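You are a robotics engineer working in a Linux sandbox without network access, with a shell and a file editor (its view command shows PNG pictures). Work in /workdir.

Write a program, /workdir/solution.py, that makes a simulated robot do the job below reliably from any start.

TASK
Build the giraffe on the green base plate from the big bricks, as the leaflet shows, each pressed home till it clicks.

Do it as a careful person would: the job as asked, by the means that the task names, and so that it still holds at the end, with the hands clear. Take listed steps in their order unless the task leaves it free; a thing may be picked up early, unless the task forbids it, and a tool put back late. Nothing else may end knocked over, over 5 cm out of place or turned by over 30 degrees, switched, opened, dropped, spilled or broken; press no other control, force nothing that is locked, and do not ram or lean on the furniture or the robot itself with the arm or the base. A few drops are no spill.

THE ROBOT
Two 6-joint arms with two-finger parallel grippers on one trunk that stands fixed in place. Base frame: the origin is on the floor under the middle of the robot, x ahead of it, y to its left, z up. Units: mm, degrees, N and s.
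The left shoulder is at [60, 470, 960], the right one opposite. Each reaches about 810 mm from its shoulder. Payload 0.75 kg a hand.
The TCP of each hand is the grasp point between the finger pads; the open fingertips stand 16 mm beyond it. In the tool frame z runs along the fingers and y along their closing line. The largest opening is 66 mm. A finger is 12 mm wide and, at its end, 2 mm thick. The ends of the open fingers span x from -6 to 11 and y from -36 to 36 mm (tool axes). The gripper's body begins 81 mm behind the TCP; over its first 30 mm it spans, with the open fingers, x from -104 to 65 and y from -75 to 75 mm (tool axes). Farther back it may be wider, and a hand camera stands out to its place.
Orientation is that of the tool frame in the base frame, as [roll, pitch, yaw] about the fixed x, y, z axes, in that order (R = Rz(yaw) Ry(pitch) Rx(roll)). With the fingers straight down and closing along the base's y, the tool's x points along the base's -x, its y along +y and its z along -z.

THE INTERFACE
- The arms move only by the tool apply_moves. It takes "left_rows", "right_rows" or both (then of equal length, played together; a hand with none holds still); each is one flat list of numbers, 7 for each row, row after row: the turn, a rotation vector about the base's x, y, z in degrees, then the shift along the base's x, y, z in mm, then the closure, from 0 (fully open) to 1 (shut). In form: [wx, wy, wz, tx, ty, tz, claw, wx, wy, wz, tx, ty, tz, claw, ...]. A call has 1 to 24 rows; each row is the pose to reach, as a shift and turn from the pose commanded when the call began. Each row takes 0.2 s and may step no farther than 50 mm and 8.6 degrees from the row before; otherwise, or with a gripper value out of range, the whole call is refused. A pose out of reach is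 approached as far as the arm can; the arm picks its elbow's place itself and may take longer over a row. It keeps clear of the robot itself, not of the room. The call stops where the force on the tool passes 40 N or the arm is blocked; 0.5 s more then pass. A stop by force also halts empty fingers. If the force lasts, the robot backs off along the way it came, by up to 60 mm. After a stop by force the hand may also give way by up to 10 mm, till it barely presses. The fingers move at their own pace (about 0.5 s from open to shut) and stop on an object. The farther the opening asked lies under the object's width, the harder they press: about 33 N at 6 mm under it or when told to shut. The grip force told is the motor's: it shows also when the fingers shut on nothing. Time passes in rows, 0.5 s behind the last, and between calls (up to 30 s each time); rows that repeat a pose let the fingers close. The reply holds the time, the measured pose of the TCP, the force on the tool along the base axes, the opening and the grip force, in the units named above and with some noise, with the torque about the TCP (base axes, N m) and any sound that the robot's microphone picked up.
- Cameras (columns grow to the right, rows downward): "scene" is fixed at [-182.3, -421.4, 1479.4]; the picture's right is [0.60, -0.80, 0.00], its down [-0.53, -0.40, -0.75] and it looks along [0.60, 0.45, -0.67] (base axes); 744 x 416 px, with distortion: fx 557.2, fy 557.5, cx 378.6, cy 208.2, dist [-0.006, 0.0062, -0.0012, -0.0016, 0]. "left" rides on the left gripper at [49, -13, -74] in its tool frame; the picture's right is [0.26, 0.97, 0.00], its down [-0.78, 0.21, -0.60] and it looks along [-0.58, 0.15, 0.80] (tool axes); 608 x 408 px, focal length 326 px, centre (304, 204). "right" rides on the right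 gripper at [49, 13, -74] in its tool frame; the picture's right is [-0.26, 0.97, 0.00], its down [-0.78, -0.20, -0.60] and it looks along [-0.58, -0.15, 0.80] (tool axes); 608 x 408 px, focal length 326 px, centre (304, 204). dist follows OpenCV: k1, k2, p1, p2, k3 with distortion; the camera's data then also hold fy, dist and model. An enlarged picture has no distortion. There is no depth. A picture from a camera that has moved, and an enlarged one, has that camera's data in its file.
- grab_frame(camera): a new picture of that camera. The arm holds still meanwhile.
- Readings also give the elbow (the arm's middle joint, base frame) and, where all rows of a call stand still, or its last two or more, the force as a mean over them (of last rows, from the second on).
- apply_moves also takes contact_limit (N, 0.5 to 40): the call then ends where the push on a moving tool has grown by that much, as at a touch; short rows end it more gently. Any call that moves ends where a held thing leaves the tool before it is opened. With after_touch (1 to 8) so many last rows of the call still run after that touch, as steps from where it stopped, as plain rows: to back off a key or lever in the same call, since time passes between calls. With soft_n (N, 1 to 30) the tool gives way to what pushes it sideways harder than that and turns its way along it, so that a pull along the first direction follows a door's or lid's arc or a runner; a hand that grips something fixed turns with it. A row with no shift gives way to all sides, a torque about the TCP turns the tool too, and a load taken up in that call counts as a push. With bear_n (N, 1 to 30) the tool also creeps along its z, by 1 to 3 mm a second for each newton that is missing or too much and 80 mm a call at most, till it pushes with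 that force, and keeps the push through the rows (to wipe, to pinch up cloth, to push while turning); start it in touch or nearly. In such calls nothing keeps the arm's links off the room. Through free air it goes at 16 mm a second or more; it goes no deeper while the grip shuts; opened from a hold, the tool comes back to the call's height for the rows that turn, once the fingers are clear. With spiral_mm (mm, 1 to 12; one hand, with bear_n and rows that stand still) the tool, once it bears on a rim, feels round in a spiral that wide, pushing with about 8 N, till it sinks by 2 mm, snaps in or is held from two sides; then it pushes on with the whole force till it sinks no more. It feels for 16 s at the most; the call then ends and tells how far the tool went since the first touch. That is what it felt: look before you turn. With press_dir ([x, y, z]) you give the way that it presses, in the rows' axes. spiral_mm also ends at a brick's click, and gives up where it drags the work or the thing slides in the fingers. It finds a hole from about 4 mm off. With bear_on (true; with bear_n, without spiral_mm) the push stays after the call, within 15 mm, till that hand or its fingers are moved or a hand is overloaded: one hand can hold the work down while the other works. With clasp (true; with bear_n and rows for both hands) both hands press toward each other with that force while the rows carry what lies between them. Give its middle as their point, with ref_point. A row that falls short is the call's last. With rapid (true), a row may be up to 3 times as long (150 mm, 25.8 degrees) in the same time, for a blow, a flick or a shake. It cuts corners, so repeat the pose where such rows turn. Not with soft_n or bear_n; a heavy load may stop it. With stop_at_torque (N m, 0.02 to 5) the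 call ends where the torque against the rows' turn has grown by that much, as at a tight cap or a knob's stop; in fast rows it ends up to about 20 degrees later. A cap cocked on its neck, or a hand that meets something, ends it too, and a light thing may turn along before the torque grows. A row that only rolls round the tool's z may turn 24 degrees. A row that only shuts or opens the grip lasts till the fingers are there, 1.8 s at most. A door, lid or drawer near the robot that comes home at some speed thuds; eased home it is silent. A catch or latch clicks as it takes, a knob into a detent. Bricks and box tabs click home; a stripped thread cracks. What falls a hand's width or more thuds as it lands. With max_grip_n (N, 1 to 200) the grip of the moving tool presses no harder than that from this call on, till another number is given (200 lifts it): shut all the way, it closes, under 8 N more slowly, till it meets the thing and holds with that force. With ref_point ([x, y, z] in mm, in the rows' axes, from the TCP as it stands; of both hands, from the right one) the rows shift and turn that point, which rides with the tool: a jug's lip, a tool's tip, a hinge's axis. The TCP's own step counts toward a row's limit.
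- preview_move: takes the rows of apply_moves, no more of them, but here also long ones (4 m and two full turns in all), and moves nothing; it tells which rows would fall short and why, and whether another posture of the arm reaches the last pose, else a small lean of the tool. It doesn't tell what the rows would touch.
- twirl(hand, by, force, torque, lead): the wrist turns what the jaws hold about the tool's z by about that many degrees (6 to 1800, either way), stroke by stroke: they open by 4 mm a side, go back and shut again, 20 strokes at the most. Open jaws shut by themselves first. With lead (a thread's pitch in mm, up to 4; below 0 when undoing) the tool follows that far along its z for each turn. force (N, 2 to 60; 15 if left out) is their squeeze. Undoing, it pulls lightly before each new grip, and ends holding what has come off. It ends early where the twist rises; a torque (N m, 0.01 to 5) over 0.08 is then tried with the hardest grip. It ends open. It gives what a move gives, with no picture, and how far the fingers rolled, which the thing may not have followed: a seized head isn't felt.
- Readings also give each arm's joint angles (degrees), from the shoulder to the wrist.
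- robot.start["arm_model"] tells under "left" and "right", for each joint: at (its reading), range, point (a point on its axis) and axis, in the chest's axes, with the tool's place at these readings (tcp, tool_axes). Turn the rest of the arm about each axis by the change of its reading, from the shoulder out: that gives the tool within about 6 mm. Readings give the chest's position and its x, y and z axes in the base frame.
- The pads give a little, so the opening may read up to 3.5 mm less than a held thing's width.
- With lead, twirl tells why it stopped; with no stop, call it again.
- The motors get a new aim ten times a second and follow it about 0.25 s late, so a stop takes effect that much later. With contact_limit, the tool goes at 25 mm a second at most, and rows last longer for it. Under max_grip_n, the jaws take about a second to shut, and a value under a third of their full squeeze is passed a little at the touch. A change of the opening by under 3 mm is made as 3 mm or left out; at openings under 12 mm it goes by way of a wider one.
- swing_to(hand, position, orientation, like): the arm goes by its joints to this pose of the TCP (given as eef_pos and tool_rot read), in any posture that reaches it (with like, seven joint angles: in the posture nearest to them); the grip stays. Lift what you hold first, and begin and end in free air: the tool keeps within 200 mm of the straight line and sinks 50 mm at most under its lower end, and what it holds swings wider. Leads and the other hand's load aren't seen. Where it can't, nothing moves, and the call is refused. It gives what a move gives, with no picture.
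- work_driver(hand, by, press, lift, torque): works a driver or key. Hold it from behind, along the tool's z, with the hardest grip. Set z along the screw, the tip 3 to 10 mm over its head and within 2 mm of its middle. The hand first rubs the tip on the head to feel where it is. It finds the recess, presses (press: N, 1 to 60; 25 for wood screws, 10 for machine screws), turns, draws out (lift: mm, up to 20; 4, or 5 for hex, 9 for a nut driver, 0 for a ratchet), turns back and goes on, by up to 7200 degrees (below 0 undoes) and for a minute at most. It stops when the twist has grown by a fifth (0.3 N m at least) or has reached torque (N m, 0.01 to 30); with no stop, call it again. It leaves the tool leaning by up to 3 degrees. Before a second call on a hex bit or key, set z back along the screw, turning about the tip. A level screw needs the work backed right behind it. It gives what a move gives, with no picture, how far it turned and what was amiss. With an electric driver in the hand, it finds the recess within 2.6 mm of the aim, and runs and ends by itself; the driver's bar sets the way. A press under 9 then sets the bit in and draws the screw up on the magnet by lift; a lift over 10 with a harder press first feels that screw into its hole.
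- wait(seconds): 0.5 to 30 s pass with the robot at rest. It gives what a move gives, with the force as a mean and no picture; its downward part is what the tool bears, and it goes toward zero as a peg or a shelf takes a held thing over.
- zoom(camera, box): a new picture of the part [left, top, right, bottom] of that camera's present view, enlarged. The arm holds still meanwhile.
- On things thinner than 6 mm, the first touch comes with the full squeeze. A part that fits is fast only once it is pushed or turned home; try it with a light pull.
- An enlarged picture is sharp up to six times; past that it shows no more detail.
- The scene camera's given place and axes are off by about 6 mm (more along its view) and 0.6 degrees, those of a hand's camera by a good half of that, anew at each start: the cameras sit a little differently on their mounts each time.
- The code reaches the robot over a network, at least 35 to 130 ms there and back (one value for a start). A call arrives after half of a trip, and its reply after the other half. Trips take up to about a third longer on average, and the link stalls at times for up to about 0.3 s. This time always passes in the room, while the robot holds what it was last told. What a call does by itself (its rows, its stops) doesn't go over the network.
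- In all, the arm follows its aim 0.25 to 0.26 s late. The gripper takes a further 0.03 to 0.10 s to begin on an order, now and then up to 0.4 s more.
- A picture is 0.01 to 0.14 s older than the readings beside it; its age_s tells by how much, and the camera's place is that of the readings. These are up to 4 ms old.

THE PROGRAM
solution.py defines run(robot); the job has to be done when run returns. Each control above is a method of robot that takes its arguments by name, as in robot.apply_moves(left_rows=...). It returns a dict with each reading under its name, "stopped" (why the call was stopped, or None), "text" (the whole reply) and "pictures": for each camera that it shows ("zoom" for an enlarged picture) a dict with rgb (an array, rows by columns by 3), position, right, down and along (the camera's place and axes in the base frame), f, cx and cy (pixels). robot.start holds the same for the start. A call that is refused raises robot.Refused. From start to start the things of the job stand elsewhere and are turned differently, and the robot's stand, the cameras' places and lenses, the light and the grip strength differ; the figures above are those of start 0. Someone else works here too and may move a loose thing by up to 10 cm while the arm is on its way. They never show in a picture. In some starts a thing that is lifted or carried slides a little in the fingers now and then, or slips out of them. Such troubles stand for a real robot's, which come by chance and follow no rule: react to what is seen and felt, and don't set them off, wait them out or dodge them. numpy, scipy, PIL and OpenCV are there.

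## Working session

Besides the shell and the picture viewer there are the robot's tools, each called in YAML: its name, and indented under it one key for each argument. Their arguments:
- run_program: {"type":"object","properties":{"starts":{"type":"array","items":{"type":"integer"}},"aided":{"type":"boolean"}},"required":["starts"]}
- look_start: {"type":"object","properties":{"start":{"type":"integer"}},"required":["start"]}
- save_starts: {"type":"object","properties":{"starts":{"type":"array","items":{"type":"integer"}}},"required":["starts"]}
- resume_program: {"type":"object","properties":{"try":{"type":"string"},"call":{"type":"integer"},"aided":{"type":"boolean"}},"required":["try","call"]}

Start 0 reads:
t: 0.0
left_eef_pos: [338.3, 101.2, 1015.5]
left_tool_rot: [178.9, -0.8, 179.8]
left_ft_force: [0.8, 0.7, 0.0]
left_torque: [-0.01, -0.02, 0.0]
left_finger_gap: 65.9
left_grasp_force: 0.1
left_joint angles: [52.9, 21.8, 0.0, 68.4, 0.0, 91.1, 52.7]
left_elbow: [161.0, 337.0, 1216.0]
right_eef_pos: [406.9, -306.2, 975.4]
right_tool_rot: [-179.6, -1.1, -179.9]
right_ft_force: [-0.5, 0.1, 0.1]
right_torque: [0.02, 0.02, -0.01]
right_finger_gap: 65.9
right_grasp_force: 0.0
right_joint angles: [25.2, 7.3, 0.0, 97.2, 0.1, 76.7, 25.0]
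right_elbow: [147.9, -429.2, 1250.0]
chest position: [-0.1, 0.1, 959.9]
chest axes: [[1.0, 0.0, 0.0], [0.0, 1.0, 0.0], [0.0, 0.0, 1.0]]
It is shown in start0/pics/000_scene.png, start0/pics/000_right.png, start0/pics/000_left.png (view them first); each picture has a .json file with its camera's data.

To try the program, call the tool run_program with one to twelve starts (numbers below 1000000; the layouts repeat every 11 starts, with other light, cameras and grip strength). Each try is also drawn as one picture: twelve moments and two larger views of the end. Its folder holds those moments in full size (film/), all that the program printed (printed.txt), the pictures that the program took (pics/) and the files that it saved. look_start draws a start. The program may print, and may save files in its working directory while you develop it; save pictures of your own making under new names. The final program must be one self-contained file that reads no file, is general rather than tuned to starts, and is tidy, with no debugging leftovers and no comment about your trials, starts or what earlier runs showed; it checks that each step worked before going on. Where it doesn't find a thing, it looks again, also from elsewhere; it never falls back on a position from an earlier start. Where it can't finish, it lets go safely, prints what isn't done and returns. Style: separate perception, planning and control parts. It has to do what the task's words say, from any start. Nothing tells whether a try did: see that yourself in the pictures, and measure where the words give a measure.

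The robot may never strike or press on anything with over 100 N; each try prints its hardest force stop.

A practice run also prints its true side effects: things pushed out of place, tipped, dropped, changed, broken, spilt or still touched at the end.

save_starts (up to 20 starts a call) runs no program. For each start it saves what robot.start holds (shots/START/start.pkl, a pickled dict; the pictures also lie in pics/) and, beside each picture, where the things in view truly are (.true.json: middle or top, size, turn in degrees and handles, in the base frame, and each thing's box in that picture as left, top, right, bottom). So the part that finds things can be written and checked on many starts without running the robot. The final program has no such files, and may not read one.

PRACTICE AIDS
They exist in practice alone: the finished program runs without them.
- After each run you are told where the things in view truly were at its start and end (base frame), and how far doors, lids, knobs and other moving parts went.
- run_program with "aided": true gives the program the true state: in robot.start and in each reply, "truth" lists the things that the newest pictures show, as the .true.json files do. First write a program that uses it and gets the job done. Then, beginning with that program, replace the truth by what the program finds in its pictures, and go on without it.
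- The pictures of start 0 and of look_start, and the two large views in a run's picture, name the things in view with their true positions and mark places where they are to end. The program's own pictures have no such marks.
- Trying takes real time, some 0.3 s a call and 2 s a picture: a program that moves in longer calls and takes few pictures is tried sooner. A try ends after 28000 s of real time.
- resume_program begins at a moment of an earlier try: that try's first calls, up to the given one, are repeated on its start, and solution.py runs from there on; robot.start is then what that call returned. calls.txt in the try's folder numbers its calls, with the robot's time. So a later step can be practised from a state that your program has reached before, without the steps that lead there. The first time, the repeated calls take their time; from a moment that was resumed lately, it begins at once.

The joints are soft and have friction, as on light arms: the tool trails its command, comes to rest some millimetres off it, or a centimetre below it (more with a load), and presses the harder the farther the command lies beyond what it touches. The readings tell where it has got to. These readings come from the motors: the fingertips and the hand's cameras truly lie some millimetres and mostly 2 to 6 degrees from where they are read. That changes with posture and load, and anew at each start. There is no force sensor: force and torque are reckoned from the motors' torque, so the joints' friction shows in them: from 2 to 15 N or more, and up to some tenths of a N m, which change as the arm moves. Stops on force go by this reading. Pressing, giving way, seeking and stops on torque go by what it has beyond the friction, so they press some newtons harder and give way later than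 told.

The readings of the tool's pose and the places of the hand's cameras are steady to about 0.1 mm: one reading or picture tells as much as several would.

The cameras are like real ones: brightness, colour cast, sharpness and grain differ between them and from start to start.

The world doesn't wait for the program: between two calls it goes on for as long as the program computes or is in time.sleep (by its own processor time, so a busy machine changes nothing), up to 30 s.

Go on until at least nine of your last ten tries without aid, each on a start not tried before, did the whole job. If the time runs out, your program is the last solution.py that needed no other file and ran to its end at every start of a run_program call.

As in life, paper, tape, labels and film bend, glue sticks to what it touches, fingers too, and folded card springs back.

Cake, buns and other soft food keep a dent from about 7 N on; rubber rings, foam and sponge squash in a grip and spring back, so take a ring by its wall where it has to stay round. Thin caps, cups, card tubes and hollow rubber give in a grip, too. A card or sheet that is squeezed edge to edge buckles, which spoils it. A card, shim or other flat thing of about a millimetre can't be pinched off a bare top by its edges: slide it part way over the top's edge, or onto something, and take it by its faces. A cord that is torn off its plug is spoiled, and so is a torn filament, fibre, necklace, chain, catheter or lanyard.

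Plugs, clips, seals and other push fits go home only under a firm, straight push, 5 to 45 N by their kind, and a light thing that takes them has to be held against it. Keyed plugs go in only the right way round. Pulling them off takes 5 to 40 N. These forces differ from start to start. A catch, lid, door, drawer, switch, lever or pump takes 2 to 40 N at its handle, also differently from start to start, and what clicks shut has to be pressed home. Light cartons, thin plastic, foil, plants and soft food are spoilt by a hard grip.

```bash
cd /workdir; ls -laR . | head -50; cat start0/pics/*.json; nproc; free -g; python3 -c "import cv2, scipy, numpy; print(cv2.__version__, scipy.__version__, numpy.__version__)"
```

```text
.:
total 16
drwxr-xr-x  4 agent agent 4096 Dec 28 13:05 .
drwxr-xr-x 22 root  root  4096 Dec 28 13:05 ..
drwxr-xr-x  2 agent agent 4096 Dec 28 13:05 pics
drwxr-xr-x  3 agent agent 4096 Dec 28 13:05 start0

./pics:
total 8
drwxr-xr-x 2 agent agent 4096 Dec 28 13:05 .
drwxr-xr-x 4 agent agent 4096 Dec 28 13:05 ..

./start0:
total 12
drwxr-xr-x 3 agent agent 4096 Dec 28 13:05 .
drwxr-xr-x 4 agent agent 4096 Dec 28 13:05 ..
drwxr-xr-x 2 agent agent 4096 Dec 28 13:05 pics

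./start0/pics:
total 1140
drwxr-xr-x 2 agent agent   4096 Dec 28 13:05 .
drwxr-xr-x 3 agent agent   4096 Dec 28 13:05 ..
-rw-r--r-- 1 agent agent    194 Jan  1  1970 000_left.json
-rw-r--r-- 1 agent agent 333213 Jan  1  1970 000_left.png
-rw-r--r-- 1 agent agent    198 Jan  1  1970 000_right.json
-rw-r--r-- 1 agent agent 345036 Jan  1  1970 000_right.png
-rw-r--r-- 1 agent agent    277 Jan  1  1970 000_scene.json
-rw-r--r-- 1 agent agent 460588 Jan  1  1970 000_scene.png
{"position": [291.1, 87.5, 1089.5], "right": [-0.2531, 0.9672, 0.0215], "down": [0.7846, 0.1923, 0.5895], "along": [0.566, 0.1661, -0.8075], "f": 326.4, "cx": 304.0, "cy": 204.0, "age_s": 0.044}{"position": [360.0, -292.5, 1048.9], "right": [0.2534, 0.9673, -0.0117], "down": [0.7871, -0.1991, 0.5837], "along": [0.5623, -0.1571, -0.8119], "f": 326.4, "cx": 304.0, "cy": 204.0, "age_s": 0.05}{"position": [-182.3, -421.4, 1479.4], "right": [0.5991, -0.8007, 0.0], "down": [-0.5327, -0.3986, -0.7466], "along": [0.5977, 0.4473, -0.6653], "f": 557.2, "cx": 378.6, "cy": 208.2, "fy": 557.5, "dist": [-0.006, 0.0062, -0.0012, -0.0016, 0], "model": "radial", "age_s": 0.104}2
               total        used        free      shared  buff/cache   available
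Mem:               3           0           3           0           0           3
Swap:              0           0           0
4.12.0 1.16.1 2.3.5
```

View /workdir/start0/pics/000_scene.png

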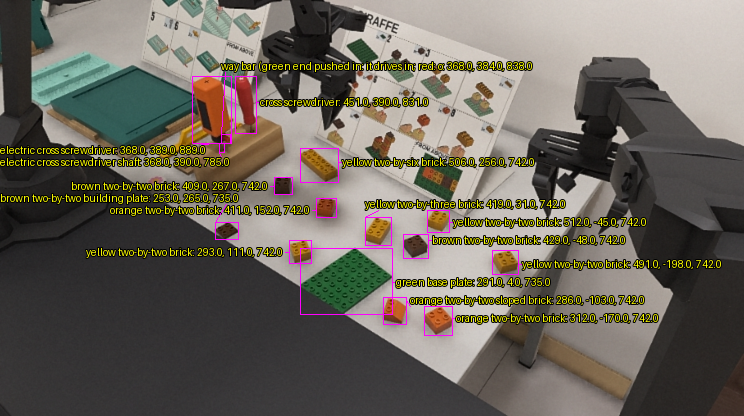

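View /workdir/start0/pics/000_right.png

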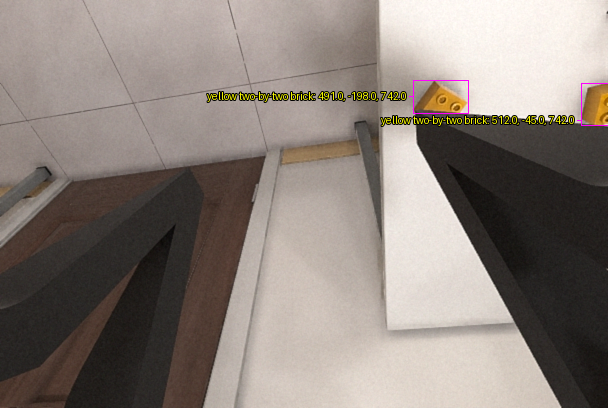

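View /workdir/start0/pics/000_left.png

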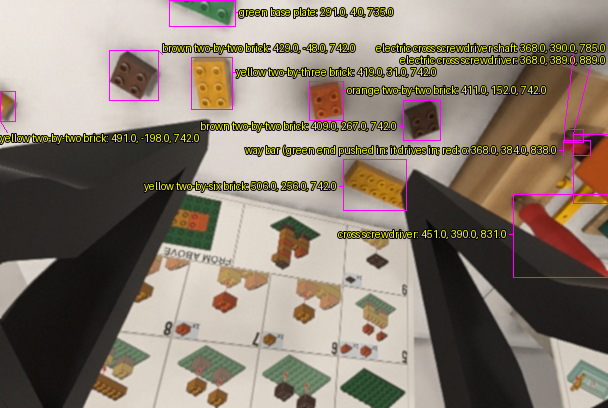

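save_starts:
  starts: [0,1,2,3,4,5,6,7,8,9,10,11,12,13,14,15,16,17,18,19]

```text
shots/0: start.pkl, pics/000_scene.true.json, pics/000_right.true.json, pics/000_left.true.json
shots/1: start.pkl, pics/000_scene.true.json, pics/000_right.true.json, pics/000_left.true.json
shots/2: start.pkl, pics/000_scene.true.json, pics/000_right.true.json, pics/000_left.true.json
shots/3: start.pkl, pics/000_scene.true.json, pics/000_right.true.json, pics/000_left.true.json
shots/4: start.pkl, pics/000_scene.true.json, pics/000_right.true.json, pics/000_left.true.json
shots/5: start.pkl, pics/000_scene.true.json, pics/000_right.true.json, pics/000_left.true.json
shots/6: start.pkl, pics/000_scene.true.json, pics/000_right.true.json, pics/000_left.true.json
shots/7: start.pkl, pics/000_scene.true.json, pics/000_right.true.json, pics/000_left.true.json
shots/8: start.pkl, pics/000_scene.true.json, pics/000_right.true.json, pics/000_left.true.json
shots/9: start.pkl, pics/000_scene.true.json, pics/000_right.true.json, pics/000_left.true.json
shots/10: start.pkl, pics/000_scene.true.json, pics/000_right.true.json, pics/000_left.true.json
shots/11: start.pkl, pics/000_scene.true.json, pics/000_right.true.json, pics/000_left.true.json
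shots/12: start.pkl, pics/000_scene.true.json, pics/000_right.true.json, pics/000_left.true.json
shots/13: start.pkl, pics/000_scene.true.json, pics/000_right.true.json, pics/000_left.true.json
shots/14: start.pkl, pics/000_scene.true.json, pics/000_right.true.json, pics/000_left.true.json
shots/15: start.pkl, pics/000_scene.true.json, pics/000_right.true.json, pics/000_left.true.json
shots/16: start.pkl, pics/000_scene.true.json, pics/000_right.true.json, pics/000_left.true.json
shots/17: start.pkl, pics/000_scene.true.json, pics/000_right.true.json, pics/000_left.true.json
shots/18: start.pkl, pics/000_scene.true.json, pics/000_right.true.json, pics/000_left.true.json
shots/19: start.pkl, pics/000_scene.true.json, pics/000_right.true.json, pics/000_left.true.json
```

look_start:
  start: 1

```text
t: 0.0
left_eef_pos: [316.7, 158.1, 1033.8]
left_tool_rot: [179.0, -0.8, 179.8]
left_ft_force: [0.2, 0.1, -0.2]
left_torque: [0.0, 0.01, -0.01]
left_finger_gap: 65.9
left_grasp_force: 0.0
left_joint angles: [50.6, 9.6, 0.0, 82.8, 0.0, 88.9, 50.3]
left_elbow: [128.8, 386.2, 1246.0]
right_eef_pos: [329.3, -126.0, 1044.5]
right_tool_rot: [-179.1, -0.8, -179.8]
right_ft_force: [-0.6, 0.0, -0.5]
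right_torque: [0.02, 0.0, -0.01]
right_finger_gap: 65.9
right_grasp_force: 0.1
right_joint angles: [51.9, 16.4, 0.0, 71.1, 0.1, 93.8, 51.6]
right_elbow: [146.9, -359.0, 1231.0]
chest position: [0.1, -0.1, 960.0]
chest axes: [[1.0, 0.0, 0.0], [0.0, 1.0, 0.0], [0.0, 0.0, 1.0]]
pictures: runs/002_start1/pics/000_scene.png, runs/002_start1/pics/000_right.png, runs/002_start1/pics/000_left.png
```

```bash
cd /workdir; ls shots/0 shots/0/pics; cat shots/0/pics/000_scene.true.json; echo; python3 -c "
import pickle
d=pickle.load(open('shots/0/start.pkl','rb'))
for k,v in d.items():
    if k=='pictures':
        for c,p in v.items():
            print(c,{a:(b if a!='rgb' else b.shape) for a,b in p.items()})
    else: print(k,':',v)
"
```

```text
shots/0:
pics
start.pkl

shots/0/pics:
000_left.json
000_left.png
000_left.true.json
000_right.json
000_right.png
000_right.true.json
000_scene.json
000_scene.png
000_scene.true.json
{"time_s": 0.0, "things": [{"name": "green base plate", "centre": [291.0, 4.0, 735.0], "size": [128.0, 96.0, 11.0], "yaw": 171.0, "tilt": 0, "foot_top_z": [730.0, 741.0], "box": [300, 248, 392, 314]}, {"name": "brown two-by-two brick", "centre": [409.0, 267.0, 742.0], "size": [32.0, 32.0, 23.0], "yaw": -54.0, "tilt": 0, "foot_top_z": [730.0, 753.0], "box": [274, 177, 292, 194]}, {"name": "brown two-by-two brick", "centre": [429.0, -48.0, 742.0], "size": [32.0, 32.0, 23.0], "yaw": -115.0, "tilt": 0, "foot_top_z": [730.0, 753.0], "box": [403, 234, 428, 258]}, {"name": "yellow two-by-two brick", "centre": [512.0, -45.0, 742.0], "size": [32.0, 32.0, 23.0], "yaw": 98.0, "tilt": 0, "foot_top_z": [730.0, 753.0], "box": [427, 210, 449, 232]}, {"name": "yellow two-by-two brick", "centre": [293.0, 111.0, 742.0], "size": [32.0, 32.0, 23.0], "yaw": -122.0, "tilt": 0, "foot_top_z":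 [730.0, 753.0], "box": [289, 240, 311, 263]}, {"name": "yellow two-by-six brick", "centre": [506.0, 256.0, 742.0], "size": [96.0, 32.0, 23.0], "yaw": 76.0, "tilt": 0, "foot_top_z": [730.0, 753.0], "box": [300, 148, 338, 182]}, {"name": "orange two-by-two sloped brick", "centre": [286.0, -103.0, 742.0], "size": [32.0, 32.0, 23.0], "yaw": -68.0, "tilt": 0, "foot_top_z": [730.0, 753.0], "box": [383, 297, 406, 324]}, {"name": "orange two-by-two brick", "centre": [411.0, 152.0, 742.0], "size": [32.0, 32.0, 23.0], "yaw": -65.0, "tilt": 0, "foot_top_z": [730.0, 753.0], "box": [316, 198, 336, 217]}, {"name": "yellow two-by-two brick", "centre": [491.0, -198.0, 742.0], "size": [32.0, 32.0, 23.0], "yaw": 54.0, "tilt": 0, "foot_top_z": [730.0, 753.0], "box": [492, 250, 518, 274]}, {"name": "orange two-by-two brick", "centre": [312.0, -170.0, 742.0], "size": [32.0, 32.0, 23.0], "yaw": 69.0, "tilt": 0, "foot_top_z": [730.0, 753.0], "box": [424, 306, 452, 335]}, {"name": "yellow two-by-three brick", "centre": [419.0, 31.0, 742.0], "size": [48.0, 32.0, 23.0], "yaw": -167.0, "tilt": 0, "foot_top_z": [730.0, 753.0], "box": [365, 217, 391, 245]}, {"name": "brown two-by-two building plate", "centre": [253.0, 265.0, 735.0], "size": [32.0, 32.0, 11.0], "yaw": 81.0, "tilt": 0, "foot_top_z": [730.0, 741.0], "box": [215, 222, 238, 239]}, {"name": "electric cross screwdriver", "centre": [368.0, 389.0, 889.0], "size": [42.0, 42.0, 134.0], "yaw": 0.0, "tilt": 0, "foot_top_z": [822.0, 956.0], "box": [192, 76, 231, 143]}, {"name": "way bar (green end pushed in: it drives in; red: o", "centre": [368.0, 384.0, 838.0], "moves": "slides", "axis": [0.0, -1.0, -0.01], "now": 5.0, "shut_open": [-5.0, 5.0], "box": [221, 134, 230, 143]}, {"name": "cross screwdriver", "centre": [451.0, 390.0, 831.0], "size":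 [32.0, 28.0, 190.0], "yaw": 0.0, "tilt": 1, "foot_top_z": [736.0, 926.0], "box": [235, 76, 256, 133]}, {"name": "electric cross screwdriver shaft", "centre": [368.0, 390.0, 785.0], "moves": "turns", "axis": [0.0, -0.01, 1.0], "pivot": [367.0, 390.0, 736.0], "now": -0.0, "shut_open": [0.0, 360.0], "box": [219, 143, 224, 152]}]}
stopped : None
text : t: 0.0
left_eef_pos: [338.3, 101.2, 1015.5]
left_tool_rot: [178.9, -0.8, 179.8]
left_ft_force: [0.8, 0.7, 0.0]
left_torque: [-0.01, -0.02, 0.0]
left_finger_gap: 65.9
left_grasp_force: 0.1
left_joint angles: [52.9, 21.8, 0.0, 68.4, 0.0, 91.1, 52.7]
left_elbow: [161.0, 337.0, 1216.0]
right_eef_pos: [406.9, -306.2, 975.4]
right_tool_rot: [-179.6, -1.1, -179.9]
right_ft_force: [-0.5, 0.1, 0.1]
right_torque: [0.02, 0.02, -0.01]
right_finger_gap: 65.9
right_grasp_force: 0.0
right_joint angles: [25.2, 7.3, 0.0, 97.2, 0.1, 76.7, 25.0]
right_elbow: [147.9, -429.2, 1250.0]
chest position: [-0.1, 0.1, 959.9]
chest axes: [[1.0, 0.0, 0.0], [0.0, 1.0, 0.0], [0.0, 0.0, 1.0]]
t : 0.0
left_eef_pos : [338.3, 101.2, 1015.5]
left_tool_rot : [178.9, -0.8, 179.8]
left_ft_force : [0.8, 0.7, 0.0]
left_torque : [-0.01, -0.02, 0.0]
left_finger_gap : 65.9
left_grasp_force : 0.1
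left_joint angles : [52.9, 21.8, 0.0, 68.4, 0.0, 91.1, 52.7]
left_elbow : [161.0, 337.0, 1216.0]
right_eef_pos : [406.9, -306.2, 975.4]
right_tool_rot : [-179.6, -1.1, -179.9]
right_ft_force : [-0.5, 0.1, 0.1]
right_torque : [0.02, 0.02, -0.01]
right_finger_gap : 65.9
right_grasp_force : 0.0
right_joint angles : [25.2, 7.3, 0.0, 97.2, 0.1, 76.7, 25.0]
right_elbow : [147.9, -429.2, 1250.0]
chest position : [-0.1, 0.1, 959.9]
chest axes : [[1.0, 0.0, 0.0], [0.0, 1.0, 0.0], [0.0, 0.0, 1.0]]
scene {'position': array([-182.3, -421.4, 1479.4]), 'right': array([ 0.5991, -0.8007,  0.    ]), 'down': array([-0.5327, -0.3986, -0.7466]), 'along': array([ 0.5977,  0.4473, -0.6653]), 'f': 557.2, 'cx': 378.6, 'cy': 208.2, 'fy': 557.5, 'dist': array([-0.006 ,  0.0062, -0.0012, -0.0016,  0.    ]), 'model': 'radial', 'age_s': 0.104, 'rgb': (416, 744, 3)}
right {'position': array([ 360. , -292.5, 1048.9]), 'right': array([ 0.2534,  0.9673, -0.0117]), 'down': array([ 0.7871, -0.1991,  0.5837]), 'along': array([ 0.5623, -0.1571, -0.8119]), 'f': 326.4, 'cx': 304.0, 'cy': 204.0, 'age_s': 0.05, 'rgb': (408, 608, 3)}
left {'position': array([ 291.1,   87.5, 1089.5]), 'right': array([-0.2531,  0.9672,  0.0215]), 'down': array([0.7846, 0.1923, 0.5895]), 'along': array([ 0.566 ,  0.1661, -0.8075]), 'f': 326.4, 'cx': 304.0, 'cy': 204.0, 'age_s': 0.044, 'rgb': (408, 608, 3)}
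arm_model : {'left': {'at': [52.93, 21.82, 0.0, 68.42, 0.03, 91.14, 52.7], 'range': [[-175.0, 175.0], [-104.0, 70.0], [0.0, 0.0], [2.0, 178.0], [-175.0, 175.0], [-105.0, 126.0], [-175.0, 175.0]], 'point': [[60.0, 470.0, -48.0], [60.0, 470.0, 0.0], [60.0, 470.0, 0.0], [160.5, 336.9, 256.4], [281.1, 177.3, 255.5], [341.4, 97.5, 255.1], [339.8, 99.5, 150.4]], 'axis': [[0.0, 0.0, -1.0], [0.7979, 0.6028, 0.0], [0.0, 0.0, 0.0], [0.7979, 0.6028, 0.0], [-0.6028, 0.7979, 0.0042], [0.7979, 0.6028, -0.0005], [0.015, -0.019, 0.9997]], 'slides': [False, False, False, False, False, False, False], 'tcp': [338.5, 101.3, 55.4], 'tool_axes': [[-0.9999, 0.0031, 0.0142], [0.0033, 0.9998, 0.0189], [-0.0142, 0.019, -0.9997]]}, 'right': {'at': [25.22, 7.31, 0.0, 97.17, 0.11, 76.72, 25.01], 'range': [[-175.0, 175.0], [-104.0, 70.0], [0.0, 0.0], [2.0, 178.0], [-175.0, 175.0], [-105.0, 126.0], [-175.0, 175.0]], 'point': [[60.0, -470.0, -48.1], [60.0, -470.0, 0.0], [60.0, -470.0, 0.0], [148.0, -428.6, 290.0], [323.1, -346.1, 240.0], [410.7, -304.8, 215.0], [408.7, -305.5, 110.3]], 'axis': [[0.0, 0.0, 1.0], [-0.4261, 0.9047, 0.0], [0.0, 0.0, 0.0], [-0.4261, 0.9047, 0.0], [0.876, 0.4126, -0.2499], [-0.4257, 0.9049, 0.0019], [-0.0198, -0.0072, -0.9998]], 'slides': [False, False, False, False, False, False, False], 'tcp': [406.9, -306.2, 15.3], 'tool_axes': [[-0.9998, -0.0024, 0.019], [-0.0025, 1.0, -0.0071], [-0.019, -0.0072, -0.9998]]}}
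```

```bash
cd /workdir; python3 -c "
from PIL import Image
import numpy as np
for n,rng in enumerate([range(0,6),range(6,12)]):
    W=Image.new('RGB',(744*2,416*3))
    for j,i in enumerate(rng):
        W.paste(Image.open(f'shots/{i}/pics/000_scene.png'),((j%2)*744,(j//2)*416))
    W.save(f'pics/m{n}.png')
"
```

```text
(no output)
```

View /workdir/pics/m0.png

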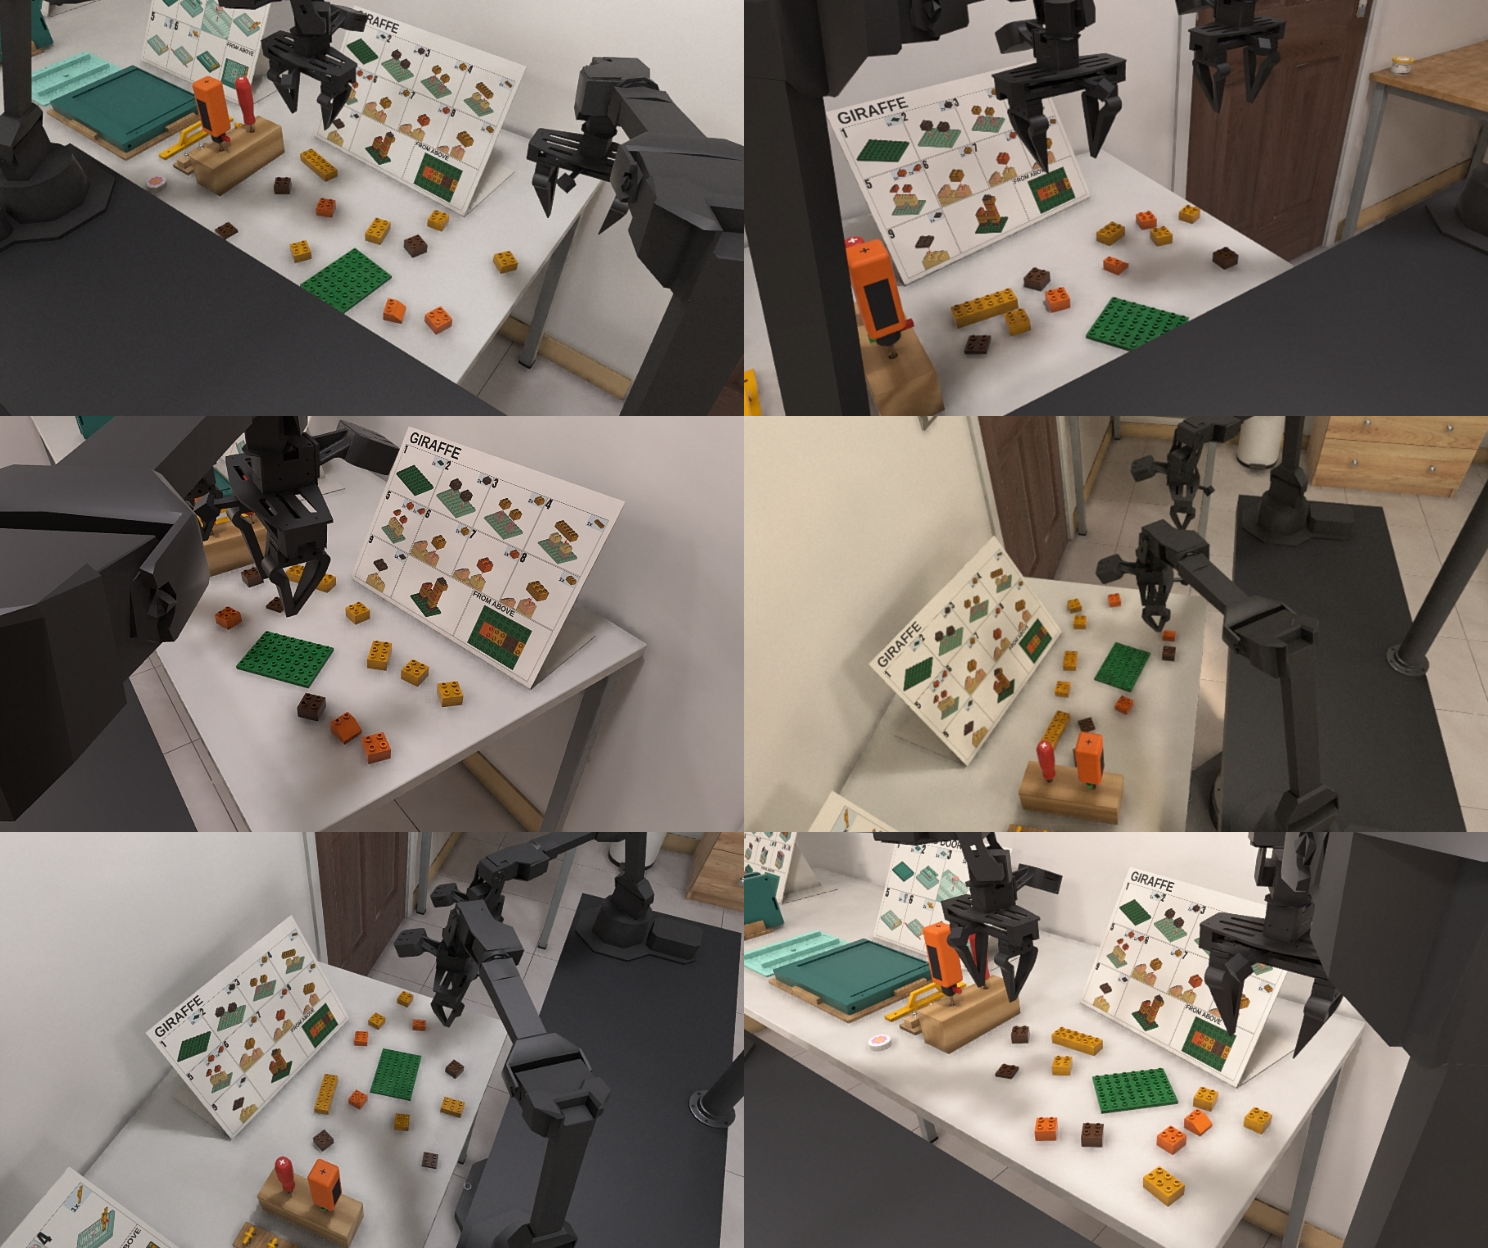

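View /workdir/pics/m1.png

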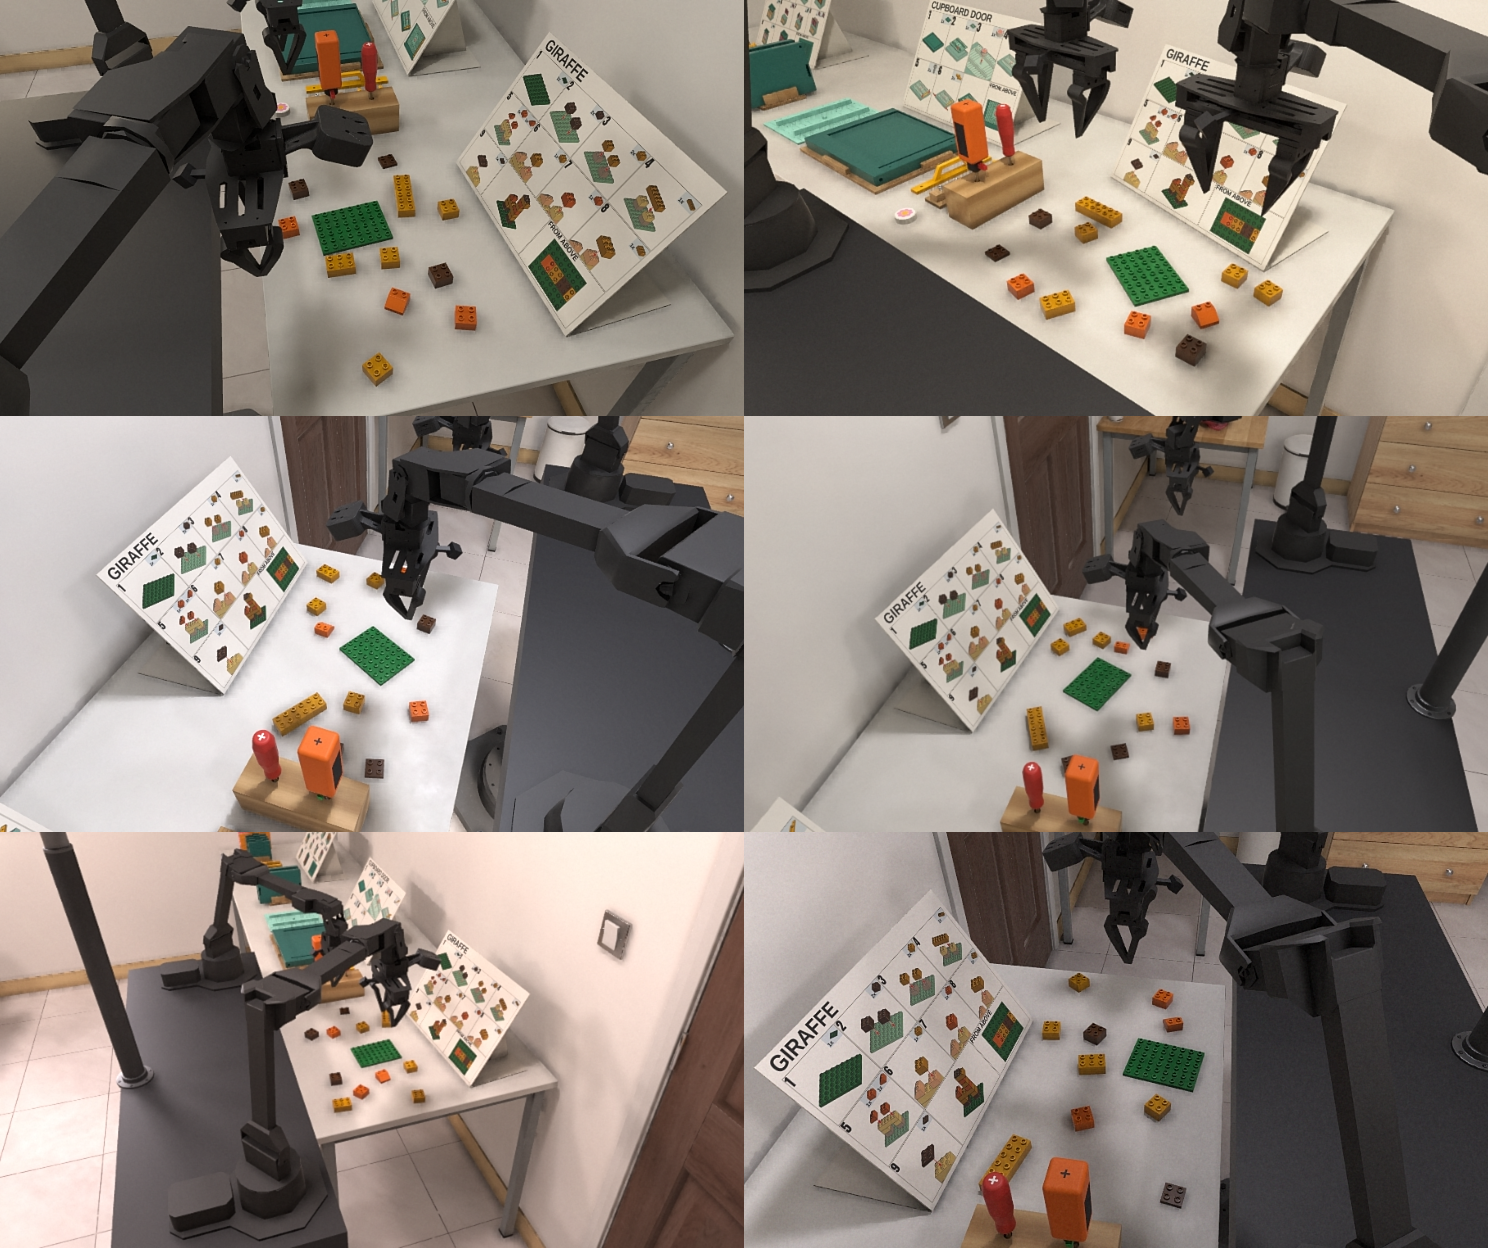

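```bash
cd /workdir; python3 -c "
import json
for i in range(20):
    d=json.load(open(f'shots/{i}/pics/000_scene.true.json'))
    print('---',i)
    if i<12:
      for t in d['things']:
        if 'brick' in t['name'] or 'plate' in t['name'] or i<3: print('  ',t['name'],t['centre'],t.get('size'),t.get('yaw'),t.get('tilt'))
    else: print(d['things'][0])
"
```

```text
--- 0
   green base plate [291.0, 4.0, 735.0] [128.0, 96.0, 11.0] 171.0 0
   brown two-by-two brick [409.0, 267.0, 742.0] [32.0, 32.0, 23.0] -54.0 0
   brown two-by-two brick [429.0, -48.0, 742.0] [32.0, 32.0, 23.0] -115.0 0
   yellow two-by-two brick [512.0, -45.0, 742.0] [32.0, 32.0, 23.0] 98.0 0
   yellow two-by-two brick [293.0, 111.0, 742.0] [32.0, 32.0, 23.0] -122.0 0
   yellow two-by-six brick [506.0, 256.0, 742.0] [96.0, 32.0, 23.0] 76.0 0
   orange two-by-two sloped brick [286.0, -103.0, 742.0] [32.0, 32.0, 23.0] -68.0 0
   orange two-by-two brick [411.0, 152.0, 742.0] [32.0, 32.0, 23.0] -65.0 0
   yellow two-by-two brick [491.0, -198.0, 742.0] [32.0, 32.0, 23.0] 54.0 0
   orange two-by-two brick [312.0, -170.0, 742.0] [32.0, 32.0, 23.0] 69.0 0
   yellow two-by-three brick [419.0, 31.0, 742.0] [48.0, 32.0, 23.0] -167.0 0
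   brown two-by-two building plate [253.0, 265.0, 735.0] [32.0, 32.0, 11.0] 81.0 0
   electric cross screwdriver [368.0, 389.0, 889.0] [42.0, 42.0, 134.0] 0.0 0
   way bar (green end pushed in: it drives in; red: o [368.0, 384.0, 838.0] None None None
   cross screwdriver [451.0, 390.0, 831.0] [32.0, 28.0, 190.0] 0.0 1
   electric cross screwdriver shaft [368.0, 390.0, 785.0] None None None
--- 1
   green base plate [294.0, 68.0, 735.0] [128.0, 96.0, 11.0] 32.0 0
   brown two-by-two brick [479.0, 140.0, 742.0] [32.0, 32.0, 23.0] -58.0 0
   brown two-by-two brick [344.0, -156.0, 742.0] [32.0, 32.0, 23.0] -91.0 0
   yellow two-by-two brick [463.0, -109.0, 742.0] [32.0, 32.0, 23.0] 77.0 0
   yellow two-by-two brick [402.0, 213.0, 742.0] [32.0, 32.0, 23.0] -99.0 0
   yellow two-by-six brick [461.0, 239.0, 742.0] [96.0, 32.0, 23.0] 84.0 0
   orange two-by-two sloped brick [440.0, 8.0, 742.0] [32.0, 32.0, 23.0] -69.0 0
   orange two-by-two brick [413.0, 138.0, 742.0] [32.0, 32.0, 23.0] -101.0 0
   yellow two-by-two brick [494.0, -204.0, 742.0] [32.0, 32.0, 23.0] 111.0 0
   orange two-by-two brick [525.0, -120.0, 742.0] [32.0, 32.0, 23.0] 76.0 0
   yellow two-by-three brick [525.0, -38.0, 742.0] [48.0, 32.0, 23.0] 108.0 0
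   brown two-by-two building plate [398.0, 277.0, 735.0] [32.0, 32.0, 11.0] 55.0 0
   electric cross screwdriver [368.0, 389.0, 889.0] [42.0, 42.0, 134.0] 0.0 0
   way bar (green end pushed in: it drives in; red: o [368.0, 384.0, 838.0] None None None
   cross screwdriver [451.0, 390.0, 831.0] [32.0, 28.0, 190.0] 0.0 1
   electric cross screwdriver shaft [368.0, 390.0, 785.0] None None None
--- 2
   green base plate [406.0, 101.0, 735.0] [128.0, 96.0, 11.0] 126.0 0
   brown two-by-two brick [453.0, 344.0, 742.0] [32.0, 32.0, 23.0] -89.0 0
   brown two-by-two brick [387.0, -23.0, 742.0] [32.0, 32.0, 23.0] -51.0 0
   yellow two-by-two brick [556.0, -47.0, 742.0] [32.0, 32.0, 23.0] 111.0 0
   yellow two-by-two brick [563.0, 134.0, 742.0] [32.0, 32.0, 23.0] -88.0 0
   yellow two-by-six brick [547.0, 280.0, 742.0] [96.0, 32.0, 23.0] 118.0 0
   orange two-by-two sloped brick [408.0, -85.0, 742.0] [32.0, 32.0, 23.0] -82.0 0
   orange two-by-two brick [366.0, 246.0, 742.0] [32.0, 32.0, 23.0] -70.0 0
   yellow two-by-two brick [572.0, -114.0, 742.0] [32.0, 32.0, 23.0] 66.0 0
   orange two-by-two brick [424.0, -138.0, 742.0] [32.0, 32.0, 23.0] 75.0 0
   yellow two-by-three brick [533.0, 17.0, 742.0] [48.0, 32.0, 23.0] 45.0 0
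   brown two-by-two building plate [459.0, 242.0, 735.0] [32.0, 32.0, 11.0] 119.0 0
   electric cross screwdriver [418.0, 439.0, 889.0] [42.0, 42.0, 134.0] 0.0 0
   way bar (green end pushed in: it drives in; red: o [418.0, 434.0, 838.0] None None None
   cross screwdriver [501.0, 440.0, 831.0] [32.0, 28.0, 190.0] 0.0 1
   electric cross screwdriver shaft [418.0, 440.0, 785.0] None None None
--- 3
   green base plate [423.0, 33.0, 735.0] [128.0, 96.0, 11.0] 77.0 0
   brown two-by-two brick [466.0, 295.0, 742.0] [32.0, 32.0, 23.0] -69.0 0
   brown two-by-two brick [317.0, -20.0, 742.0] [32.0, 32.0, 23.0] -89.0 0
   yellow two-by-two brick [557.0, -89.0, 742.0] [32.0, 32.0, 23.0] 98.0 0
   yellow two-by-two brick [548.0, 129.0, 742.0] [32.0, 32.0, 23.0] -88.0 0
   yellow two-by-six brick [536.0, 244.0, 742.0] [96.0, 32.0, 23.0] 79.0 0
   orange two-by-two sloped brick [324.0, -85.0, 742.0] [32.0, 32.0, 23.0] -90.0 0
   orange two-by-two brick [399.0, 150.0, 742.0] [32.0, 32.0, 23.0] -110.0 0
   yellow two-by-two brick [585.0, -147.0, 742.0] [32.0, 32.0, 23.0] 119.0 0
   orange two-by-two brick [484.0, -185.0, 742.0] [32.0, 32.0, 23.0] 111.0 0
   yellow two-by-three brick [551.0, 42.0, 742.0] [48.0, 32.0, 23.0] -82.0 0
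   brown two-by-two building plate [474.0, 213.0, 735.0] [32.0, 32.0, 11.0] 120.0 0
--- 4
   green base plate [440.0, 115.0, 735.0] [128.0, 96.0, 11.0] -80.0 0
   brown two-by-two brick [513.0, 343.0, 742.0] [32.0, 32.0, 23.0] -114.0 0
   brown two-by-two brick [318.0, 51.0, 742.0] [32.0, 32.0, 23.0] -109.0 0
   yellow two-by-two brick [546.0, -9.0, 742.0] [32.0, 32.0, 23.0] 79.0 0
   yellow two-by-two brick [376.0, 232.0, 742.0] [32.0, 32.0, 23.0] -72.0 0
   yellow two-by-six brick [562.0, 235.0, 742.0] [96.0, 32.0, 23.0] 103.0 0
   orange two-by-two sloped brick [446.0, -46.0, 742.0] [32.0, 32.0, 23.0] -72.0 0
   orange two-by-two brick [490.0, 219.0, 742.0] [32.0, 32.0, 23.0] -99.0 0
   yellow two-by-two brick [509.0, -107.0, 742.0] [32.0, 32.0, 23.0] 83.0 0
   orange two-by-two brick [558.0, 57.0, 742.0] [32.0, 32.0, 23.0] 109.0 0
   yellow two-by-three brick [287.0, 151.0, 742.0] [48.0, 32.0, 23.0] 4.0 0
   brown two-by-two building plate [288.0, 290.0, 735.0] [32.0, 32.0, 11.0] 103.0 0
--- 5
   green base plate [520.0, -41.0, 735.0] [128.0, 96.0, 11.0] -43.0 0
   brown two-by-two brick [531.0, 232.0, 742.0] [32.0, 32.0, 23.0] -52.0 0
   brown two-by-two brick [385.0, -59.0, 742.0] [32.0, 32.0, 23.0] -57.0 0
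   yellow two-by-two brick [560.0, -156.0, 742.0] [32.0, 32.0, 23.0] 98.0 0
   yellow two-by-two brick [498.0, 97.0, 742.0] [32.0, 32.0, 23.0] -59.0 0
   yellow two-by-six brick [576.0, 128.0, 742.0] [96.0, 32.0, 23.0] 96.0 0
   orange two-by-two sloped brick [502.0, -174.0, 742.0] [32.0, 32.0, 23.0] -97.0 0
   orange two-by-two brick [355.0, 7.0, 742.0] [32.0, 32.0, 23.0] -53.0 0
   yellow two-by-two brick [559.0, -248.0, 742.0] [32.0, 32.0, 23.0] 87.0 0
   orange two-by-two brick [444.0, -161.0, 742.0] [32.0, 32.0, 23.0] 82.0 0
   yellow two-by-three brick [360.0, -199.0, 742.0] [48.0, 32.0, 23.0] 78.0 0
   brown two-by-two building plate [435.0, 172.0, 735.0] [32.0, 32.0, 11.0] 111.0 0
--- 6
   green base plate [402.0, 198.0, 735.0] [128.0, 96.0, 11.0] -175.0 0
   brown two-by-two brick [320.0, 311.0, 742.0] [32.0, 32.0, 23.0] -81.0 0
   brown two-by-two brick [526.0, 53.0, 742.0] [32.0, 32.0, 23.0] -84.0 0
   yellow two-by-two brick [452.0, 108.0, 742.0] [32.0, 32.0, 23.0] 83.0 0
   yellow two-by-two brick [584.0, 195.0, 742.0] [32.0, 32.0, 23.0] -89.0 0
   yellow two-by-six brick [513.0, 249.0, 742.0] [96.0, 32.0, 23.0] 82.0 0
   orange two-by-two sloped brick [444.0, 20.0, 742.0] [32.0, 32.0, 23.0] -126.0 0
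   orange two-by-two brick [291.0, 216.0, 742.0] [32.0, 32.0, 23.0] -84.0 0
   yellow two-by-two brick [389.0, -86.0, 742.0] [32.0, 32.0, 23.0] 117.0 0
   orange two-by-two brick [539.0, -33.0, 742.0] [32.0, 32.0, 23.0] 73.0 0
   yellow two-by-three brick [368.0, 112.0, 742.0] [48.0, 32.0, 23.0] -2.0 0
   brown two-by-two building plate [507.0, 359.0, 735.0] [32.0, 32.0, 11.0] 98.0 0
--- 7
   green base plate [459.0, 70.0, 735.0] [128.0, 96.0, 11.0] 60.0 0
   brown two-by-two brick [461.0, 321.0, 742.0] [32.0, 32.0, 23.0] -91.0 0
   brown two-by-two brick [357.0, -83.0, 742.0] [32.0, 32.0, 23.0] -88.0 0
   yellow two-by-two brick [541.0, -52.0, 742.0] [32.0, 32.0, 23.0] 89.0 0
   yellow two-by-two brick [481.0, 222.0, 742.0] [32.0, 32.0, 23.0] -110.0 0
   yellow two-by-six brick [548.0, 250.0, 742.0] [96.0, 32.0, 23.0] 88.0 0
   orange two-by-two sloped brick [430.0, -62.0, 742.0] [32.0, 32.0, 23.0] -120.0 0
   orange two-by-two brick [303.0, 206.0, 742.0] [32.0, 32.0, 23.0] -102.0 0
   yellow two-by-two brick [536.0, -114.0, 742.0] [32.0, 32.0, 23.0] 77.0 0
   orange two-by-two brick [351.0, 6.0, 742.0] [32.0, 32.0, 23.0] 108.0 0
   yellow two-by-three brick [308.0, 130.0, 742.0] [48.0, 32.0, 23.0] -28.0 0
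   brown two-by-two building plate [343.0, 310.0, 735.0] [32.0, 32.0, 11.0] 83.0 0
--- 8
   green base plate [450.0, 157.0, 735.0] [128.0, 96.0, 11.0] -30.0 0
   brown two-by-two brick [453.0, 394.0, 742.0] [32.0, 32.0, 23.0] -88.0 0
   brown two-by-two brick [371.0, 46.0, 742.0] [32.0, 32.0, 23.0] -101.0 0
   yellow two-by-two brick [622.0, 70.0, 742.0] [32.0, 32.0, 23.0] 70.0 0
   yellow two-by-two brick [452.0, 287.0, 742.0] [32.0, 32.0, 23.0] -90.0 0
   yellow two-by-six brick [538.0, 341.0, 742.0] [96.0, 32.0, 23.0] 56.0 0
   orange two-by-two sloped brick [579.0, 126.0, 742.0] [32.0, 32.0, 23.0] -96.0 0
   orange two-by-two brick [332.0, 268.0, 742.0] [32.0, 32.0, 23.0] -66.0 0
   yellow two-by-two brick [522.0, -58.0, 742.0] [32.0, 32.0, 23.0] 72.0 0
   orange two-by-two brick [458.0, -99.0, 742.0] [32.0, 32.0, 23.0] 81.0 0
   yellow two-by-three brick [641.0, -46.0, 742.0] [48.0, 32.0, 23.0] 162.0 0
   brown two-by-two building plate [376.0, 397.0, 735.0] [32.0, 32.0, 11.0] 105.0 0
--- 9
   green base plate [457.0, 28.0, 735.0] [128.0, 96.0, 11.0] -111.0 0
   brown two-by-two brick [443.0, 253.0, 742.0] [32.0, 32.0, 23.0] -58.0 0
   brown two-by-two brick [324.0, -45.0, 742.0] [32.0, 32.0, 23.0] -89.0 0
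   yellow two-by-two brick [485.0, -102.0, 742.0] [32.0, 32.0, 23.0] 69.0 0
   yellow two-by-two brick [330.0, 113.0, 742.0] [32.0, 32.0, 23.0] -65.0 0
   yellow two-by-six brick [539.0, 185.0, 742.0] [96.0, 32.0, 23.0] 119.0 0
   orange two-by-two sloped brick [433.0, -95.0, 742.0] [32.0, 32.0, 23.0] -90.0 0
   orange two-by-two brick [255.0, 103.0, 742.0] [32.0, 32.0, 23.0] -73.0 0
   yellow two-by-two brick [574.0, -54.0, 742.0] [32.0, 32.0, 23.0] 59.0 0
   orange two-by-two brick [391.0, -158.0, 742.0] [32.0, 32.0, 23.0] 117.0 0
   yellow two-by-three brick [562.0, -130.0, 742.0] [48.0, 32.0, 23.0] 47.0 0
   brown two-by-two building plate [362.0, 193.0, 735.0] [32.0, 32.0, 11.0] 117.0 0
--- 10
   green base plate [440.0, 30.0, 735.0] [128.0, 96.0, 11.0] 3.0 0
   brown two-by-two brick [279.0, 177.0, 742.0] [32.0, 32.0, 23.0] -59.0 0
   brown two-by-two brick [294.0, -55.0, 742.0] [32.0, 32.0, 23.0] -95.0 0
   yellow two-by-two brick [511.0, -70.0, 742.0] [32.0, 32.0, 23.0] 90.0 0
   yellow two-by-two brick [439.0, 163.0, 742.0] [32.0, 32.0, 23.0] -78.0 0
   yellow two-by-six brick [530.0, 196.0, 742.0] [96.0, 32.0, 23.0] 72.0 0
   orange two-by-two sloped brick [422.0, -85.0, 742.0] [32.0, 32.0, 23.0] -77.0 0
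   orange two-by-two brick [346.0, 166.0, 742.0] [32.0, 32.0, 23.0] -70.0 0
   yellow two-by-two brick [485.0, -195.0, 742.0] [32.0, 32.0, 23.0] 80.0 0
   orange two-by-two brick [346.0, -129.0, 742.0] [32.0, 32.0, 23.0] 125.0 0
   yellow two-by-three brick [283.0, -162.0, 742.0] [48.0, 32.0, 23.0] 174.0 0
   brown two-by-two building plate [413.0, 281.0, 735.0] [32.0, 32.0, 11.0] 80.0 0
--- 11
   green base plate [291.0, 4.0, 735.0] [128.0, 96.0, 11.0] 171.0 0
   brown two-by-two brick [409.0, 268.0, 742.0] [32.0, 32.0, 23.0] -54.0 0
   brown two-by-two brick [429.0, -48.0, 742.0] [32.0, 32.0, 23.0] -115.0 0
   yellow two-by-two brick [512.0, -45.0, 742.0] [32.0, 32.0, 23.0] 98.0 0
   yellow two-by-two brick [293.0, 111.0, 742.0] [32.0, 32.0, 23.0] -122.0 0
   yellow two-by-six brick [506.0, 256.0, 742.0] [96.0, 32.0, 23.0] 76.0 0
   orange two-by-two sloped brick [286.0, -103.0, 742.0] [32.0, 32.0, 23.0] -68.0 0
   orange two-by-two brick [411.0, 152.0, 742.0] [32.0, 32.0, 23.0] -65.0 0
   yellow two-by-two brick [491.0, -198.0, 742.0] [32.0, 32.0, 23.0] 54.0 0
   orange two-by-two brick [312.0, -170.0, 742.0] [32.0, 32.0, 23.0] 69.0 0
   yellow two-by-three brick [419.0, 31.0, 742.0] [48.0, 32.0, 23.0] -167.0 0
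   brown two-by-two building plate [253.0, 265.0, 735.0] [32.0, 32.0, 11.0] 81.0 0
--- 12
{'name': 'green base plate', 'centre': [294.0, 68.0, 735.0], 'size': [128.0, 96.0, 11.0], 'yaw': 32.0, 'tilt': 0, 'foot_top_z': [730.0, 741.0], 'box': [242, 213, 337, 281]}
--- 13
{'name': 'green base plate', 'centre': [406.0, 101.0, 735.0], 'size': [128.0, 96.0, 11.0], 'yaw': 126.0, 'tilt': 0, 'foot_top_z': [730.0, 741.0]}
--- 14
{'name': 'green base plate', 'centre': [423.0, 33.0, 735.0], 'size': [128.0, 96.0, 11.0], 'yaw': 77.0, 'tilt': 0, 'foot_top_z': [730.0, 741.0], 'box': [342, 243, 429, 314]}
--- 15
{'name': 'green base plate', 'centre': [440.0, 114.0, 735.0], 'size': [128.0, 96.0, 11.0], 'yaw': -80.0, 'tilt': 0, 'foot_top_z': [730.0, 741.0], 'box': [371, 220, 418, 266]}
--- 16
{'name': 'green base plate', 'centre': [520.0, -41.0, 735.0], 'size': [128.0, 96.0, 11.0], 'yaw': -43.0, 'tilt': 0, 'foot_top_z': [730.0, 741.0], 'box': [332, 212, 421, 272]}
--- 17
{'name': 'green base plate', 'centre': [402.0, 198.0, 735.0], 'size': [128.0, 96.0, 11.0], 'yaw': -175.0, 'tilt': 0, 'foot_top_z': [730.0, 741.0], 'box': [340, 241, 394, 277]}
--- 18
{'name': 'green base plate', 'centre': [459.0, 70.0, 735.0], 'size': [128.0, 96.0, 11.0], 'yaw': 60.0, 'tilt': 0, 'foot_top_z': [730.0, 741.0], 'box': [377, 238, 453, 295]}
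--- 19
{'name': 'green base plate', 'centre': [450.0, 157.0, 735.0], 'size': [128.0, 96.0, 11.0], 'yaw': -30.0, 'tilt': 0, 'foot_top_z': [730.0, 741.0], 'box': [338, 215, 403, 265]}
```

```bash
cd /workdir; cat > solution.py <<'EOF'
import numpy as np
def run(robot):
    print(robot.start.keys())
    # leaflet zooms in start 2
    for box in ([350,0,640,280],[390,20,490,120],[460,40,560,140],[520,70,620,170],[360,70,460,170],[420,100,520,200],[490,130,590,230],[350,120,450,220],[390,150,490,230],[455,170,555,260]):
        r=robot.zoom(camera="scene",box=box)
        p=r["pictures"]["zoom"]
        print({a:(b if a!='rgb' else b.shape) for a,b in p.items()})
    print(r["text"])
EOF
```

```text
(no output)
```

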